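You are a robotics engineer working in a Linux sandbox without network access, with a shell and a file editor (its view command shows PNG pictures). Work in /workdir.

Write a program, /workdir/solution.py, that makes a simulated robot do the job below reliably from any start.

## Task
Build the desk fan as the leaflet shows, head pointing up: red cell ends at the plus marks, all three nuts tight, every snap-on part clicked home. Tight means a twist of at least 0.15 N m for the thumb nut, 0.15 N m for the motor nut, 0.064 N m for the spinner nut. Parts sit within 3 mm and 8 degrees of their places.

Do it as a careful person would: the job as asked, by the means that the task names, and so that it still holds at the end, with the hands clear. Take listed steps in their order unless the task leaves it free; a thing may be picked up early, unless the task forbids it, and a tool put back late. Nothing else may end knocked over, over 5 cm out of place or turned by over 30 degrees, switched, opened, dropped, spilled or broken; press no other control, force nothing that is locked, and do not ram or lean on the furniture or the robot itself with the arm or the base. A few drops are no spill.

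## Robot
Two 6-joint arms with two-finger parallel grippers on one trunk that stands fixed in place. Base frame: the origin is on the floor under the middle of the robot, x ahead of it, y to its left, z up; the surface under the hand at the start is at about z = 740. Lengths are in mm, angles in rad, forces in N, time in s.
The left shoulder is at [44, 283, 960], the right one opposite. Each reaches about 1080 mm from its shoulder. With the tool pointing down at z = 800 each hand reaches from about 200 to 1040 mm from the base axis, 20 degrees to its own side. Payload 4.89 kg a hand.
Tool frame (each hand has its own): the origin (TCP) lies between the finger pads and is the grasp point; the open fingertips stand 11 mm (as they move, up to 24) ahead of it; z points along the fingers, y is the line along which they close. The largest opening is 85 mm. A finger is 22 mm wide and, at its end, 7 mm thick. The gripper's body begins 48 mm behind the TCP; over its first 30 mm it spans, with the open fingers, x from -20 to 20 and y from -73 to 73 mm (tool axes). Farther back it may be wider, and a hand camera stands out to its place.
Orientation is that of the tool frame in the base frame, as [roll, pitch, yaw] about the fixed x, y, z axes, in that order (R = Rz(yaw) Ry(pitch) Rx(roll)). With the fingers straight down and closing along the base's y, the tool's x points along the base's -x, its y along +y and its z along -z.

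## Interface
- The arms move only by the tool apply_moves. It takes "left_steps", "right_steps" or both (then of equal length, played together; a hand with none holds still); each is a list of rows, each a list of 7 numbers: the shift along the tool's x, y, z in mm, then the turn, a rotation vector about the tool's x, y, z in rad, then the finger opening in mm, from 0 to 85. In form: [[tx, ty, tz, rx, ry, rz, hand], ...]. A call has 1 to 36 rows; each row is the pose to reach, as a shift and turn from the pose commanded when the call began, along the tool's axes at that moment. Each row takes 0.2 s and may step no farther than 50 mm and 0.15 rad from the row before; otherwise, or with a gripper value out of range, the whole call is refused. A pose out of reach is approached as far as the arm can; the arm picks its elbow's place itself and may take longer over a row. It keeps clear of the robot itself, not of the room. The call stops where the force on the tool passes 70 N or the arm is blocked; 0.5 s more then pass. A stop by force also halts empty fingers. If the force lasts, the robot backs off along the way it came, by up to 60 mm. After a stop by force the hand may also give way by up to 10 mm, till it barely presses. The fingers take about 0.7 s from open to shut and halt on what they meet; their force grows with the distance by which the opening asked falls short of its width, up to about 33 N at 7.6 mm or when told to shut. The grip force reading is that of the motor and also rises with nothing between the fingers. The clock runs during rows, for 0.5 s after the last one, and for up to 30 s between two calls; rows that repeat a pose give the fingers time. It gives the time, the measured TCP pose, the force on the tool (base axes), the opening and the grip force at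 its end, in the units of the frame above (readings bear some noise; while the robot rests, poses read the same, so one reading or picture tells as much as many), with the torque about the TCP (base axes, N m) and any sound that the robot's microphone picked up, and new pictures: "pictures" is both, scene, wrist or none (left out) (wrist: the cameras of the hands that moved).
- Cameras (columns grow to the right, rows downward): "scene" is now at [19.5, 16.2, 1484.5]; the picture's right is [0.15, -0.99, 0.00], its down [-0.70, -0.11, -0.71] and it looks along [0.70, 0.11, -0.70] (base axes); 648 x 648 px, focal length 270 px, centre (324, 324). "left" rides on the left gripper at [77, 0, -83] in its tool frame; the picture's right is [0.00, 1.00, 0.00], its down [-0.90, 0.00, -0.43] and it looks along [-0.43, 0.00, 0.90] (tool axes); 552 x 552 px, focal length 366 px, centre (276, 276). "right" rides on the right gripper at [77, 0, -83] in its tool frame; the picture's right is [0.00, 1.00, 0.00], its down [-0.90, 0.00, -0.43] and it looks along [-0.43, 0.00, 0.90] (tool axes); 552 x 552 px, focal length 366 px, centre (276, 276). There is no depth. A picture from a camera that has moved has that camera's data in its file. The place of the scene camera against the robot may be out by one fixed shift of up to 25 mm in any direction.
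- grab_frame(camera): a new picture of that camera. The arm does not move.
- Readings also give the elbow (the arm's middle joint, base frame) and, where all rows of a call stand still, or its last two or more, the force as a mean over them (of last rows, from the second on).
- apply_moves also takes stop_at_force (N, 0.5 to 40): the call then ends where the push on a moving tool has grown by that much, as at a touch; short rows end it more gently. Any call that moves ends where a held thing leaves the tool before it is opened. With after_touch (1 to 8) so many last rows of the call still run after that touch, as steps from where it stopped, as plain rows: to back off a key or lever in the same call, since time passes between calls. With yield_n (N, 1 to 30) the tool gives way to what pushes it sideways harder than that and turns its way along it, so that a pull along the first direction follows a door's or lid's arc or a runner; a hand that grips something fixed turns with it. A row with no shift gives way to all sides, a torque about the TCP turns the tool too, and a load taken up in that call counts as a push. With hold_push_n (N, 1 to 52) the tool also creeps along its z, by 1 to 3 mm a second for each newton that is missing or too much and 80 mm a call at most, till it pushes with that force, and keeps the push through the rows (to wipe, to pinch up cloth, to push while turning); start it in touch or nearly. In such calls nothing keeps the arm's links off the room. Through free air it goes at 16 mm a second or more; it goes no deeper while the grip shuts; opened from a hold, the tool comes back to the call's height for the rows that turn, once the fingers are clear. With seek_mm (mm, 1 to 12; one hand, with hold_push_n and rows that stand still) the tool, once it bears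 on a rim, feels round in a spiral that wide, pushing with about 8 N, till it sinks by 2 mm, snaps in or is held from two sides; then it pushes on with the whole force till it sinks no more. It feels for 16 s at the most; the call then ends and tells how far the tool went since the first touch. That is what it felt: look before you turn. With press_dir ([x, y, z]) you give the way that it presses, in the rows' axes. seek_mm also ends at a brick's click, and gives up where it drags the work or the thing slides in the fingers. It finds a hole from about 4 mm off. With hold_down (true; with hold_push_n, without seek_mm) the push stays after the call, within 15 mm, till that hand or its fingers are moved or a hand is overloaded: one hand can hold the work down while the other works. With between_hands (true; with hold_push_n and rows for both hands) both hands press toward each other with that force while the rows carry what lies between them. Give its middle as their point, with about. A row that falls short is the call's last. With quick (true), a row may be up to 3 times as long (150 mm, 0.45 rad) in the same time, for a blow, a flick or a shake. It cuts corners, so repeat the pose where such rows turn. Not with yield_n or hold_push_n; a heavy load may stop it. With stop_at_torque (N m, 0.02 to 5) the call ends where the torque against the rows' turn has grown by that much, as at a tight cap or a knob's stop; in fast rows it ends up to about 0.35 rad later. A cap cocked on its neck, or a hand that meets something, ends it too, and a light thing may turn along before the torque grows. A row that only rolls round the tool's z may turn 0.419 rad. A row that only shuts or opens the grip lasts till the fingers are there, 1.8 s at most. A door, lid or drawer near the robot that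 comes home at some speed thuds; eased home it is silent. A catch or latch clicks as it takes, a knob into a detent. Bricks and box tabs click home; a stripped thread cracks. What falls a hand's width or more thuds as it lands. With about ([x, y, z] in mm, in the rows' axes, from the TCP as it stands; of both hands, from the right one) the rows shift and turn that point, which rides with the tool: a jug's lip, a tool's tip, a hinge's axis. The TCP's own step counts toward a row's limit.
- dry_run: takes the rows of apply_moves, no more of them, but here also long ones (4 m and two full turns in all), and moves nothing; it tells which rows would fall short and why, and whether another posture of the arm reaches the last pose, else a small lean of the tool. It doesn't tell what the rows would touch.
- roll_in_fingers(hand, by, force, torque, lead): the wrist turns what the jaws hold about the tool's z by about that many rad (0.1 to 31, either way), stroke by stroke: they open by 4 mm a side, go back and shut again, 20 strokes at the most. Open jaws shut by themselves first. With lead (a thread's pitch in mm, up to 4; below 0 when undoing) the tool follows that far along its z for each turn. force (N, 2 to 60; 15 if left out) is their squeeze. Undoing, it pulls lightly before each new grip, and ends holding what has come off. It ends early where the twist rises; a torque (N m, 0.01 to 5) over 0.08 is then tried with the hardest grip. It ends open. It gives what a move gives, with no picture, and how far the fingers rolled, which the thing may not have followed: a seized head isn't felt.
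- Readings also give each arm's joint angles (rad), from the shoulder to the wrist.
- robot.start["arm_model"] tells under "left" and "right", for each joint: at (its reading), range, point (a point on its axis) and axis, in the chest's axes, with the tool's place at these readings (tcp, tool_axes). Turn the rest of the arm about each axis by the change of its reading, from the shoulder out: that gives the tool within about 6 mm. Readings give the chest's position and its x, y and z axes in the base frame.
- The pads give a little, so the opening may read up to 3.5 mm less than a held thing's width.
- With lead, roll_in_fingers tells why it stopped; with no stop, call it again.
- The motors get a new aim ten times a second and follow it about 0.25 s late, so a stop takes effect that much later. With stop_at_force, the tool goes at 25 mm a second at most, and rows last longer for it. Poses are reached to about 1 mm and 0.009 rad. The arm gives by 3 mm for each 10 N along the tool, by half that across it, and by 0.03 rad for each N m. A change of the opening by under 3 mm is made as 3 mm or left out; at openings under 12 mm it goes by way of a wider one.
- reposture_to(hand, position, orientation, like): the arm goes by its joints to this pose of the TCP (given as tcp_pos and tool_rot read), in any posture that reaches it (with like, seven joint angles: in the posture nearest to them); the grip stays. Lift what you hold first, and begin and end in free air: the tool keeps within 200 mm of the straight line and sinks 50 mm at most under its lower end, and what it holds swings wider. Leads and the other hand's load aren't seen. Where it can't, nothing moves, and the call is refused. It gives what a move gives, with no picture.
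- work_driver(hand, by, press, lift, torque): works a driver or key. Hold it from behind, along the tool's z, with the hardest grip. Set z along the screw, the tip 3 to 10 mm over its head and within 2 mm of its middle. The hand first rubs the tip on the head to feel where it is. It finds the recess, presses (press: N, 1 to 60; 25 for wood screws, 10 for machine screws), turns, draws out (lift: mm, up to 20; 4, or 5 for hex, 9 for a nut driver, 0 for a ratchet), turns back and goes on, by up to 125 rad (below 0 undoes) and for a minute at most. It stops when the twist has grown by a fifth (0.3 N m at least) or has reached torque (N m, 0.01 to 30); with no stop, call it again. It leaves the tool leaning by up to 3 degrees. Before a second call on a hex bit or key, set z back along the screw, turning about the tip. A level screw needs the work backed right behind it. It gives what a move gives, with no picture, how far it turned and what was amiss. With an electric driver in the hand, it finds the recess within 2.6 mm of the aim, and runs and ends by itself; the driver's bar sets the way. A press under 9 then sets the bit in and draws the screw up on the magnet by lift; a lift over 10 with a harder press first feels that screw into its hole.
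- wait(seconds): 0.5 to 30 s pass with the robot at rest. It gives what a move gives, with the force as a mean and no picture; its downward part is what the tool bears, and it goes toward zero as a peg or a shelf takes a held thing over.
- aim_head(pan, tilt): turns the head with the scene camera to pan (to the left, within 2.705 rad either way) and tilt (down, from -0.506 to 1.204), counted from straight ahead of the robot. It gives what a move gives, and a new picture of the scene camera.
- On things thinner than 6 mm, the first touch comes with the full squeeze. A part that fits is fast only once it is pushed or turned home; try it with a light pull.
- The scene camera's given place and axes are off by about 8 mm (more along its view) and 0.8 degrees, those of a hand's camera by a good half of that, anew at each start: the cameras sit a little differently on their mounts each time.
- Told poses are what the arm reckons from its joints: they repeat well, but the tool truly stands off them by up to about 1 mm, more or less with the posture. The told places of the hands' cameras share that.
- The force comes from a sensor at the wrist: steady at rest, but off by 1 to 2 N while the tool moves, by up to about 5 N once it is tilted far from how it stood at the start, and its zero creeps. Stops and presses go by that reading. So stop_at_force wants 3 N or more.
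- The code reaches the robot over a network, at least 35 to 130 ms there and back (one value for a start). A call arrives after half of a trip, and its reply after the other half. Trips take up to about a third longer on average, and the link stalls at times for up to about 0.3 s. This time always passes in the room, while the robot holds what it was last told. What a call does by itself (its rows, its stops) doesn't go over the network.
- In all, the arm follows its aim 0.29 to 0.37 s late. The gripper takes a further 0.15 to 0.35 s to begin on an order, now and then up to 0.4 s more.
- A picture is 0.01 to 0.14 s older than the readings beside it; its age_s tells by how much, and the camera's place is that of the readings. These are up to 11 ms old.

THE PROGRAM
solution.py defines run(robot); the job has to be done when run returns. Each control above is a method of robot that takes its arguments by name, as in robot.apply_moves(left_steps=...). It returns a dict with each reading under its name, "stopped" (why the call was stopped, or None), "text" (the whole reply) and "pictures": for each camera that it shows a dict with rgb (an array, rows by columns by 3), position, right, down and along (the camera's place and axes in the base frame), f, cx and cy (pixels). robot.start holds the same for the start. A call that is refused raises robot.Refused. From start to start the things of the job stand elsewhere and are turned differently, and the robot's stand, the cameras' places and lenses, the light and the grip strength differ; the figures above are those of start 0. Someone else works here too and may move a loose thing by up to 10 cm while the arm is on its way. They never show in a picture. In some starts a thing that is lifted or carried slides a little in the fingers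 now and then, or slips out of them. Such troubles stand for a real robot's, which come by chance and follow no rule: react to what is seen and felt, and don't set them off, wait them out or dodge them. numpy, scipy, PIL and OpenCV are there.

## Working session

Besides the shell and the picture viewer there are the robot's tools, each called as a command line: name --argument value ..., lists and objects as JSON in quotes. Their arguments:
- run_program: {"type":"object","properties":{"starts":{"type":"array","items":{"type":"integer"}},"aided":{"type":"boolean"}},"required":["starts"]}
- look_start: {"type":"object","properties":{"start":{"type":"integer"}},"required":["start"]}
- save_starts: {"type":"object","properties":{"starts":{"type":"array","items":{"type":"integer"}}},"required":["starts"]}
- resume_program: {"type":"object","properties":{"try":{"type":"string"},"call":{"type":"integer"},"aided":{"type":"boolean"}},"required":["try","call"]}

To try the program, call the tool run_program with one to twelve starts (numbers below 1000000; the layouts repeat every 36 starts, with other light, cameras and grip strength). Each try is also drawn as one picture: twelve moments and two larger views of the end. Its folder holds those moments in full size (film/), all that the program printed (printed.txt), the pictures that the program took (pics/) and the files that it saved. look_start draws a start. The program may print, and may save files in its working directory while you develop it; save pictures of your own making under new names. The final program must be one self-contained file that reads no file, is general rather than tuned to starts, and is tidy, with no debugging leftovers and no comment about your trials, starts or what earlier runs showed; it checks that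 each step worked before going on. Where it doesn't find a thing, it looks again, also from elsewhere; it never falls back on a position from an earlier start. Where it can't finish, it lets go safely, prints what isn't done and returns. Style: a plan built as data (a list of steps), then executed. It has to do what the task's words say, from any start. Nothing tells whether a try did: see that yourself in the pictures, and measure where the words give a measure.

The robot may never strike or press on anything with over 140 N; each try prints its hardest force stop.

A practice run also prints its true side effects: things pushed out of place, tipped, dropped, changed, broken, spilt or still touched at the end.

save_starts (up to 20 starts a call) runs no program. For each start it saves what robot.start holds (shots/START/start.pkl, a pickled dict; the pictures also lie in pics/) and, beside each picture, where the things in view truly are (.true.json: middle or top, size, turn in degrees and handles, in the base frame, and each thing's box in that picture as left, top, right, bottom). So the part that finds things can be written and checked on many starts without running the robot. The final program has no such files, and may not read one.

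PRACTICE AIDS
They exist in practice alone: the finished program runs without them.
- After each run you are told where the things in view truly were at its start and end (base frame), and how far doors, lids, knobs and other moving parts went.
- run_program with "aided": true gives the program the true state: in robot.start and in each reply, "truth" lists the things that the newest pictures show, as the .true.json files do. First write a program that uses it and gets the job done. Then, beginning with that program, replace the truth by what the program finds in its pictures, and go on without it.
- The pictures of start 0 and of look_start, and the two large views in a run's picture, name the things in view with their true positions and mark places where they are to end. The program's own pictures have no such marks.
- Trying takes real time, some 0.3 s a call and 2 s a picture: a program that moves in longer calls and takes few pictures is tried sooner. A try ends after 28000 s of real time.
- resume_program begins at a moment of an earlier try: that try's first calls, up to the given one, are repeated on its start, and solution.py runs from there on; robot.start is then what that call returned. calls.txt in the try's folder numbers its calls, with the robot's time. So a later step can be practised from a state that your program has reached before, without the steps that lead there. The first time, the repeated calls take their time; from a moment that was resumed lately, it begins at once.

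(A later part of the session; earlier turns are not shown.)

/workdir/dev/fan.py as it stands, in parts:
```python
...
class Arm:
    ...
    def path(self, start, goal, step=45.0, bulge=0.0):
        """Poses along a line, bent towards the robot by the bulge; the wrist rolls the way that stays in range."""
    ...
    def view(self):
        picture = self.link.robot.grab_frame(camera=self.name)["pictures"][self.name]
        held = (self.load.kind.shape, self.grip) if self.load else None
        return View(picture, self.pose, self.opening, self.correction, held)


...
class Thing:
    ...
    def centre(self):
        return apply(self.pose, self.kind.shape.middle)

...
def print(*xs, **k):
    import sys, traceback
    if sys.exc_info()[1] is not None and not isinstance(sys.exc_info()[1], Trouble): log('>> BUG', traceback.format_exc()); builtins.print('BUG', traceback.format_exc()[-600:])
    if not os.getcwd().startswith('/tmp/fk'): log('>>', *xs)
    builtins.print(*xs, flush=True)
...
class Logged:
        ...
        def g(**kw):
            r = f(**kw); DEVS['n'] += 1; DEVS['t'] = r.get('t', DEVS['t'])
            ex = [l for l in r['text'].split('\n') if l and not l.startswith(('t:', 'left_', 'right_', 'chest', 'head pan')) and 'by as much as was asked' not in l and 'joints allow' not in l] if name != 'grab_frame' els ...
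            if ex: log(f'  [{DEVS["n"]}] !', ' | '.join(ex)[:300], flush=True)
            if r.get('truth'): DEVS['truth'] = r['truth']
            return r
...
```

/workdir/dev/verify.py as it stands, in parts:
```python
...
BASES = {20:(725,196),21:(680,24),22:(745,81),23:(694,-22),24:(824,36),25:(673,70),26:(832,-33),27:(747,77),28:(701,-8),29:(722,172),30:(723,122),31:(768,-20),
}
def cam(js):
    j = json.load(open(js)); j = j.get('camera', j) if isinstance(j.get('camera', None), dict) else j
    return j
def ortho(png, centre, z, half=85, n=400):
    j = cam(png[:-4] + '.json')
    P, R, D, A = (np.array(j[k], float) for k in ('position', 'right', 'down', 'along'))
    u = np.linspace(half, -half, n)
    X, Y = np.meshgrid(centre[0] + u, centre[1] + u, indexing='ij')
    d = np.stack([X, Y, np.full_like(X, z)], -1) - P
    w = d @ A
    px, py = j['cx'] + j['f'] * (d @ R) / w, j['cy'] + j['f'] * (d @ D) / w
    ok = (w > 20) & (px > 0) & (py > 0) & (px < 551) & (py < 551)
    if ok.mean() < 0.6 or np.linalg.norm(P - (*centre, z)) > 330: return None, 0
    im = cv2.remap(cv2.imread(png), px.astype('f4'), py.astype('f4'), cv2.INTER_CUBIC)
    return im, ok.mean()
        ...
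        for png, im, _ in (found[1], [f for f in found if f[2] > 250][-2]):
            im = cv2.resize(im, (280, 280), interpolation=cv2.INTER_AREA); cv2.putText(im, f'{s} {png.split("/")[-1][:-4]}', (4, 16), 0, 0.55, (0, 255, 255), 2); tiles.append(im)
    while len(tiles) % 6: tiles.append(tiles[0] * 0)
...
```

View /workdir/view/verify_023.png

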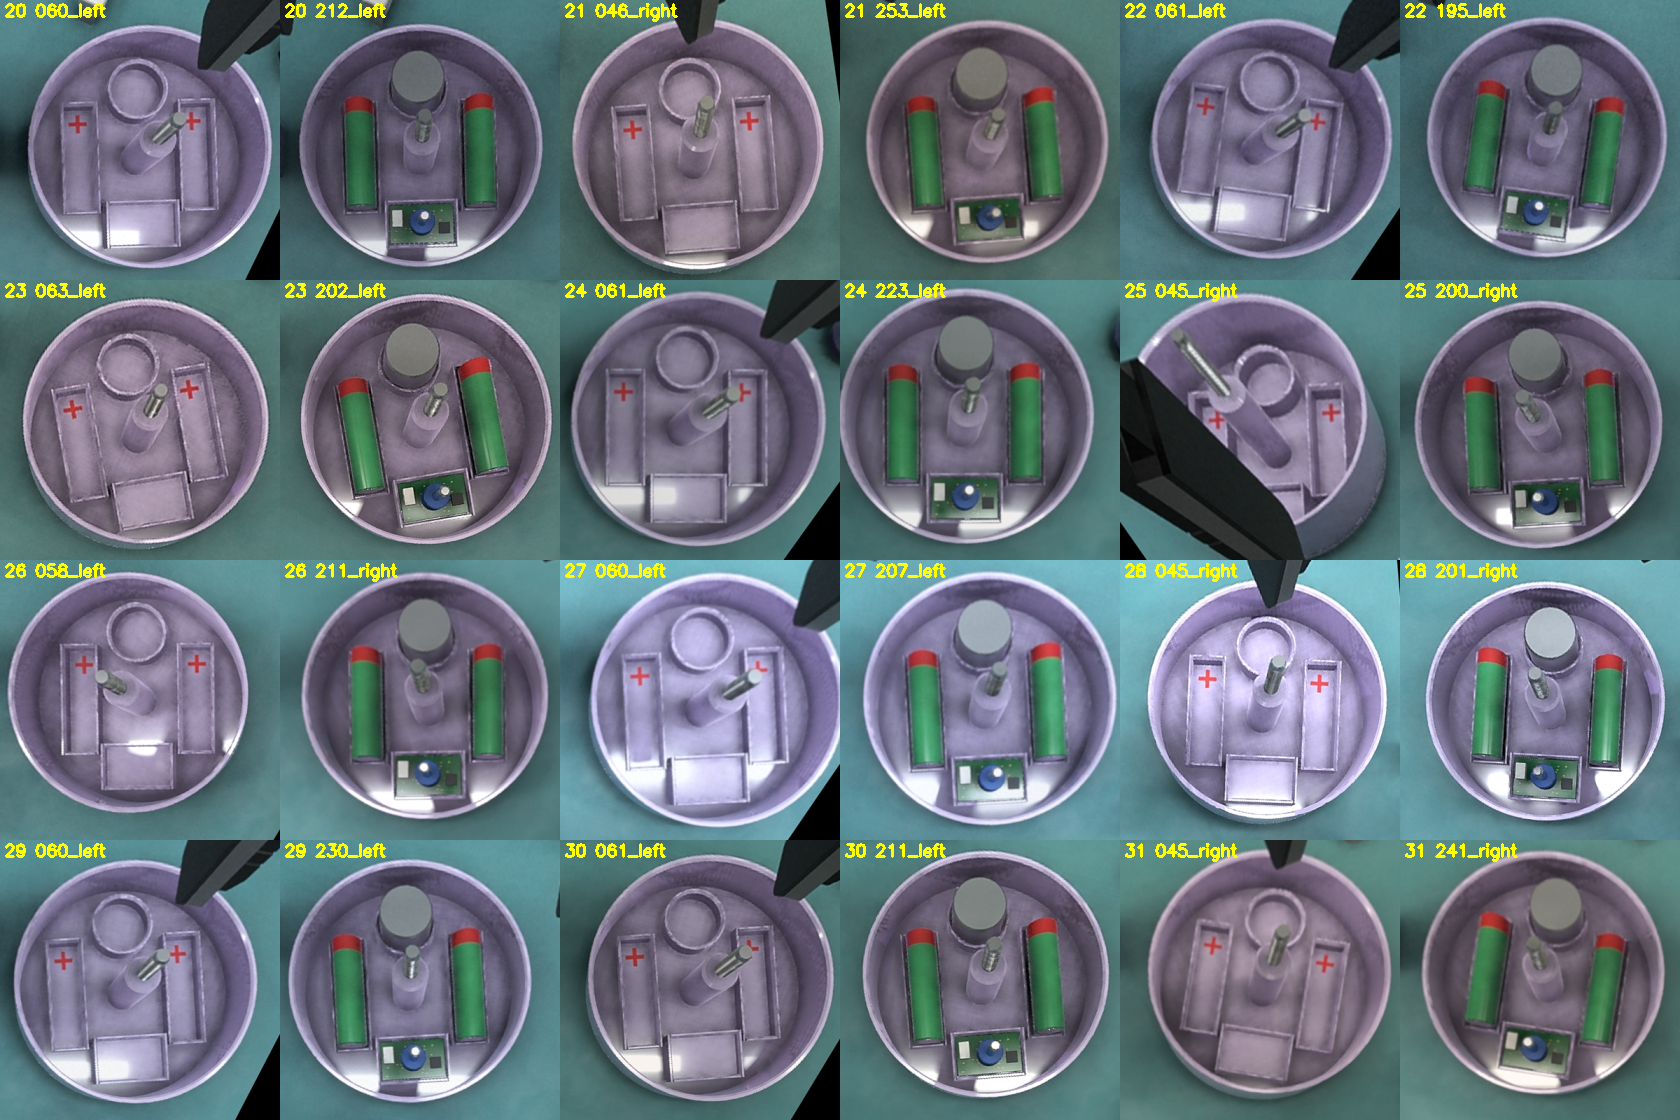

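```bash
cd /workdir; python3 - <<'EOF'
import sys; sys.path.insert(0,'dev')
from verify import *
import verify
tiles=[]
for s in range(20,32):
    pngs=sorted(glob.glob(f'runs/023_start{s}/pics/*_left.png') + glob.glob(f'runs/023_start{s}/pics/*_right.png'))
    png=pngs[-2]
    im=cv2.imread(png); im=cv2.resize(im,(420,420),interpolation=cv2.INTER_AREA)
    cv2.putText(im, f'{s} {png.split("/")[-1][:-4]}', (4, 16), 0, 0.55, (0, 255, 255), 2); tiles.append(im)
cv2.imwrite('view/ends_023.png', np.vstack([np.hstack(tiles[k:k + 4]) for k in range(0, 12, 4)]))
# trays: first and last
def ortho2(png, centre, z, half=110, n=330):
    j = cam(png[:-4] + '.json')
    P, R, D, A = (np.array(j[k], float) for k in ('position', 'right', 'down', 'along'))
    u = np.linspace(half, -half, n)
    X, Y = np.meshgrid(centre[0] + u, centre[1] + u, indexing='ij')
    d = np.stack([X, Y, np.full_like(X, z)], -1) - P
    w = d @ A
    px, py = j['cx'] + j['f'] * (d @ R) / w, j['cy'] + j['f'] * (d @ D) / w
    ok = (w > 20) & (px > 0) & (py > 0) & (px < 551) & (py < 551)
    return cv2.remap(cv2.imread(png), px.astype('f4'), py.astype('f4'), cv2.INTER_CUBIC), ok.mean()
rows=[]
for s,c in ((22,(631,433)),(28,(621,341))):
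    pngs=sorted(glob.glob(f'runs/023_start{s}/pics/*_left.png') + glob.glob(f'runs/023_start{s}/pics/*_right.png'))
    good=[(p,)+ortho2(p,c,748) for p in pngs[:130]]
    good=[g for g in good if g[2]>0.9]
    pick=[good[int(k)] for k in np.linspace(0,len(good)-1,5)]
    r=[]
    for p,im,_ in pick:
        cv2.drawMarker(im,(165,165),(0,255,255),0,14,1)
        cv2.putText(im, f'{s} {p.split("/")[-1][:-4]}', (4, 16), 0, 0.55, (0, 255, 255), 2); r.append(im)
    rows.append(np.hstack(r))
cv2.imwrite('view/trays_023.png', np.vstack(rows))
EOF
```

```text
(no output)
```

View /workdir/view/ends_023.png

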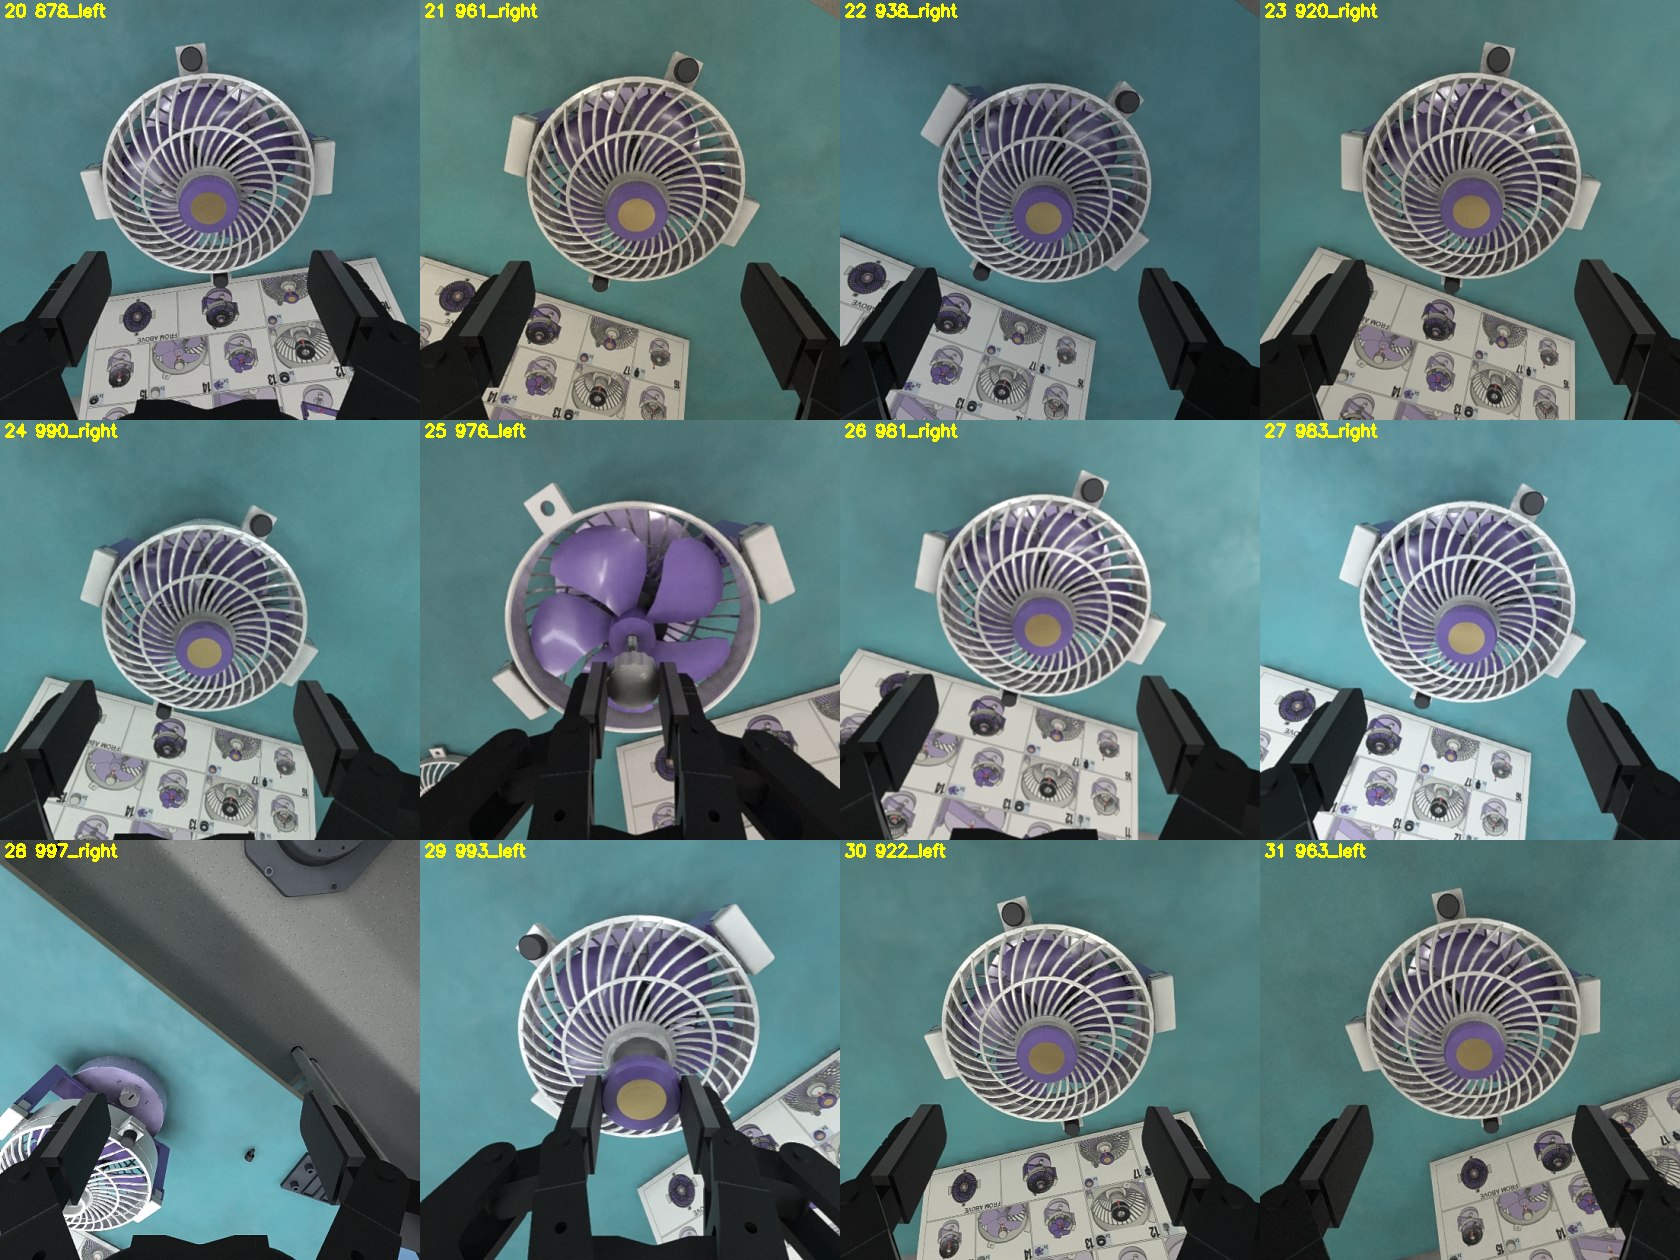

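View /workdir/view/trays_023.png

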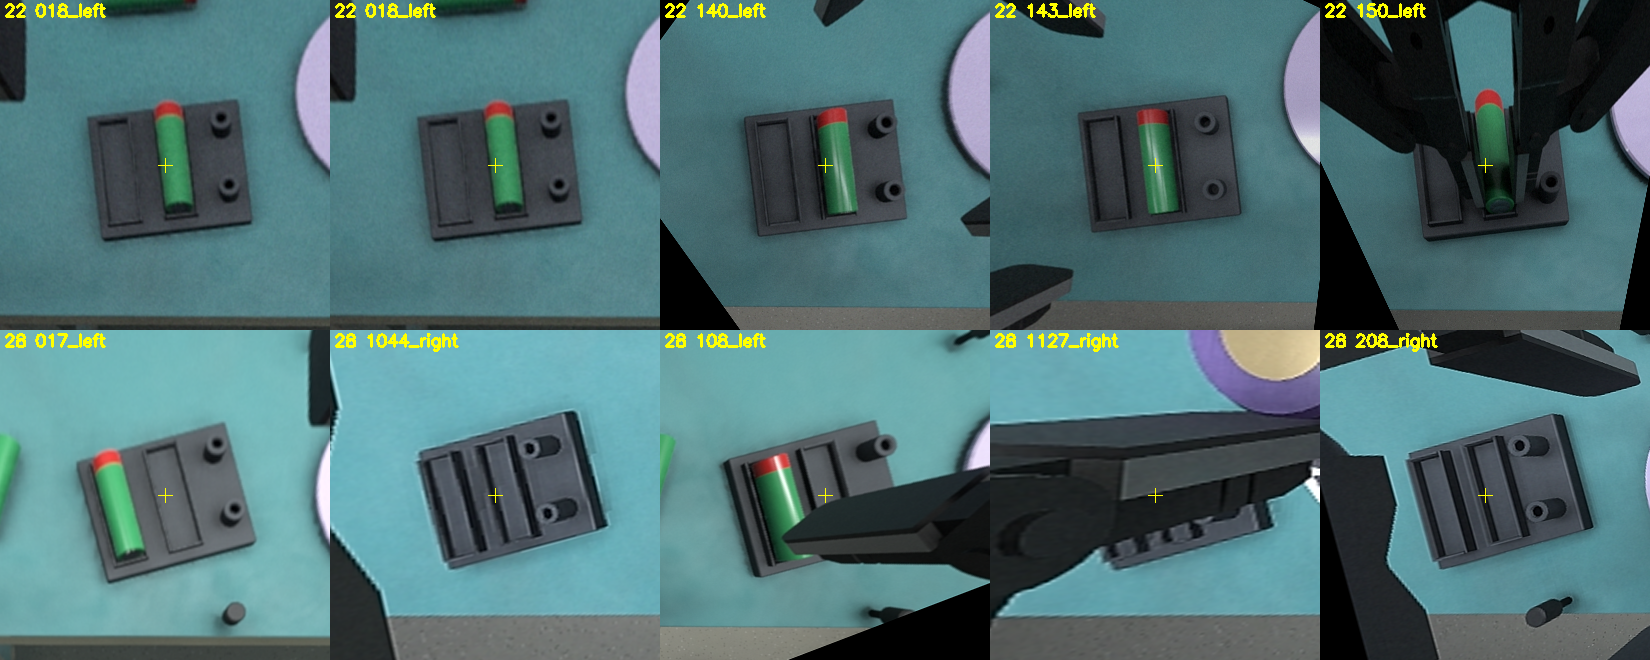

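```bash
cd /workdir; python3 - <<'EOF'
import sys,os; sys.path.insert(0,'dev')
from verify import *
def pics(s): return sorted(glob.glob(f'runs/023_start{s}/pics/*_left.png') + glob.glob(f'runs/023_start{s}/pics/*_right.png'), key=lambda p:int(os.path.basename(p).split('_')[0]))
tiles=[]
for s in (25,28,29):
    png=pics(s)[-2]
    im=cv2.resize(cv2.imread(png),(420,420),interpolation=cv2.INTER_AREA)
    cv2.putText(im, f'{s} {png.split("/")[-1][:-4]}', (4, 16), 0, 0.55, (0, 255, 255), 2); tiles.append(im)
cv2.imwrite('view/ends3_023.png', np.hstack(tiles))
# nuts: first fan view after each long gap without pictures (the screwing)
rows=[[],[],[]]
for s in range(20,32):
    calls=[l.split() for l in open(f'runs/023_start{s}/calls.txt')]
    frames=[int(c[0]) for c in calls if c[3]=='grab_frame']
    ps=[p for p in pics(s) if not os.path.basename(p).startswith('000')]
    gaps=sorted(sorted(range(1,len(frames)), key=lambda k: frames[k-1]-frames[k])[:3])
    print(s, len(frames), len(ps), [(frames[k], frames[k]-frames[k-1]) for k in gaps])
    for r,k,z in zip(rows,gaps,(800,845,885)):
        png=ps[k+1]
        im,_=ortho(png,BASES[s],z,half=32,n=270)
        cv2.putText(im, f'{s} {png.split("/")[-1][:-4]}', (4, 16), 0, 0.55, (0, 255, 255), 2); r.append(im)
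cv2.imwrite('view/nuts_023.png', cv2.resize(np.vstack([np.hstack(r[k:k+6]) for r in rows for k in (0,6)]),None,fx=.85,fy=.85,interpolation=cv2.INTER_AREA))
EOF
```

```text
20 193 193 [(372, 91), (563, 42), (680, 72)]
21 230 230 [(399, 84), (616, 40), (747, 72)]
22 214 214 [(384, 93), (590, 42), (723, 74)]
23 215 215 [(357, 86), (583, 42), (715, 73)]
24 234 234 [(429, 84), (648, 42), (767, 74)]
25 324 324 [(371, 85), (863, 42), (992, 77)]
26 228 228 [(420, 88), (629, 45), (767, 79)]
27 235 235 [(400, 87), (611, 48), (746, 76)]
28 308 308 [(364, 80), (628, 41), (759, 72)]
29 242 242 [(416, 84), (642, 45), (792, 72)]
30 212 212 [(374, 89), (586, 41), (707, 76)]
31 228 228 [(404, 84), (617, 43), (758, 82)]
```

View /workdir/view/ends3_023.png

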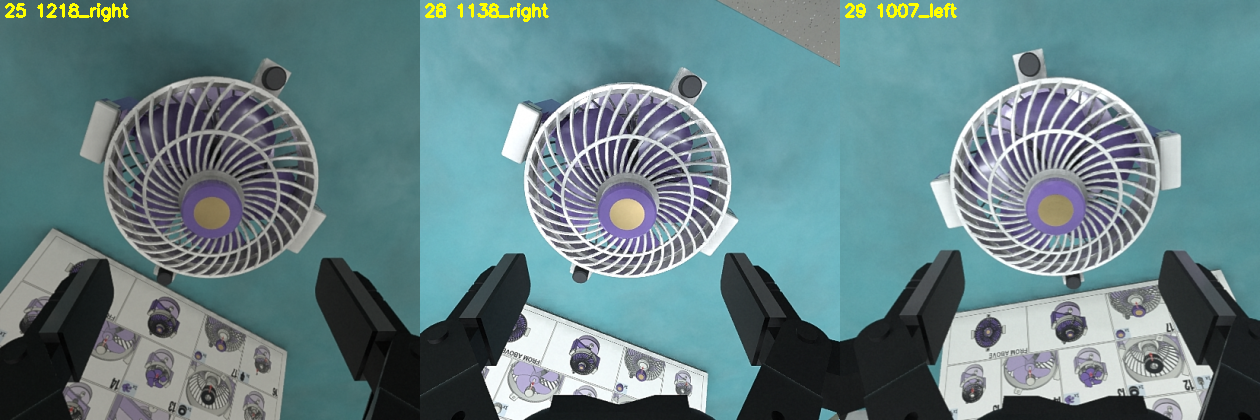

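View /workdir/view/nuts_023.png

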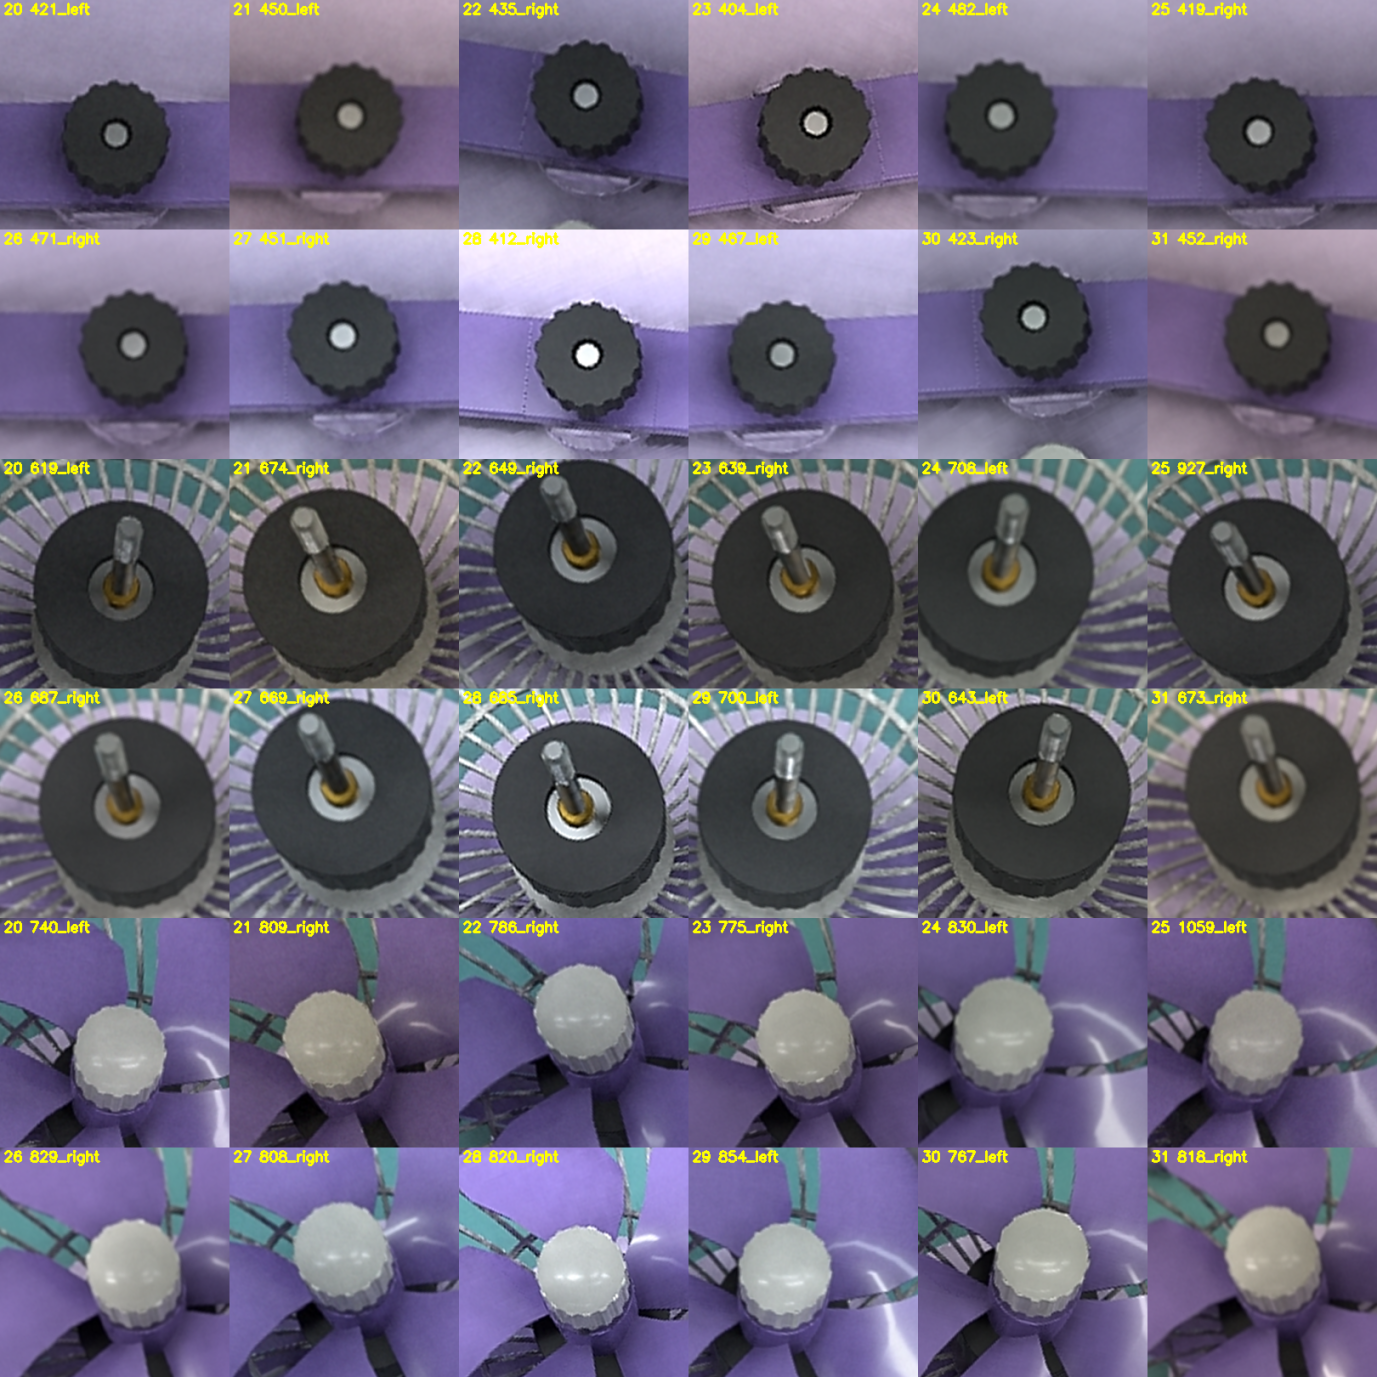

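```bash
cd /workdir; python3 - <<'EOF'
import sys,os; sys.path.insert(0,'dev')
from verify import *
def pics(s): return sorted(glob.glob(f'runs/023_start{s}/pics/*_left.png') + glob.glob(f'runs/023_start{s}/pics/*_right.png'), key=lambda p:int(os.path.basename(p).split('_')[0]))
def num(p): return int(os.path.basename(p).split('_')[0])
def sheet(s,a,b,name,most=40,size=210):
    ps=[p for p in pics(s) if a<=num(p)<=b]
    print(s,len(ps))
    ps=[ps[int(k)] for k in np.linspace(0,len(ps)-1,min(most,len(ps)))]
    t=[]
    for p in ps:
        im=cv2.resize(cv2.imread(p),(size,size),interpolation=cv2.INTER_AREA); cv2.putText(im, os.path.basename(p)[:-4], (4, 14), 0, 0.5, (0, 255, 255), 1); t.append(im)
    while len(t)%8: t.append(t[0]*0)
    cv2.imwrite(f'view/{name}.png', np.vstack([np.hstack(t[k:k+8]) for k in range(0,len(t),8)]))
sheet(25,490,830,'s25',48)
sheet(28,870,1070,'s28',32)
EOF
```

```text
25 116
28 79
```

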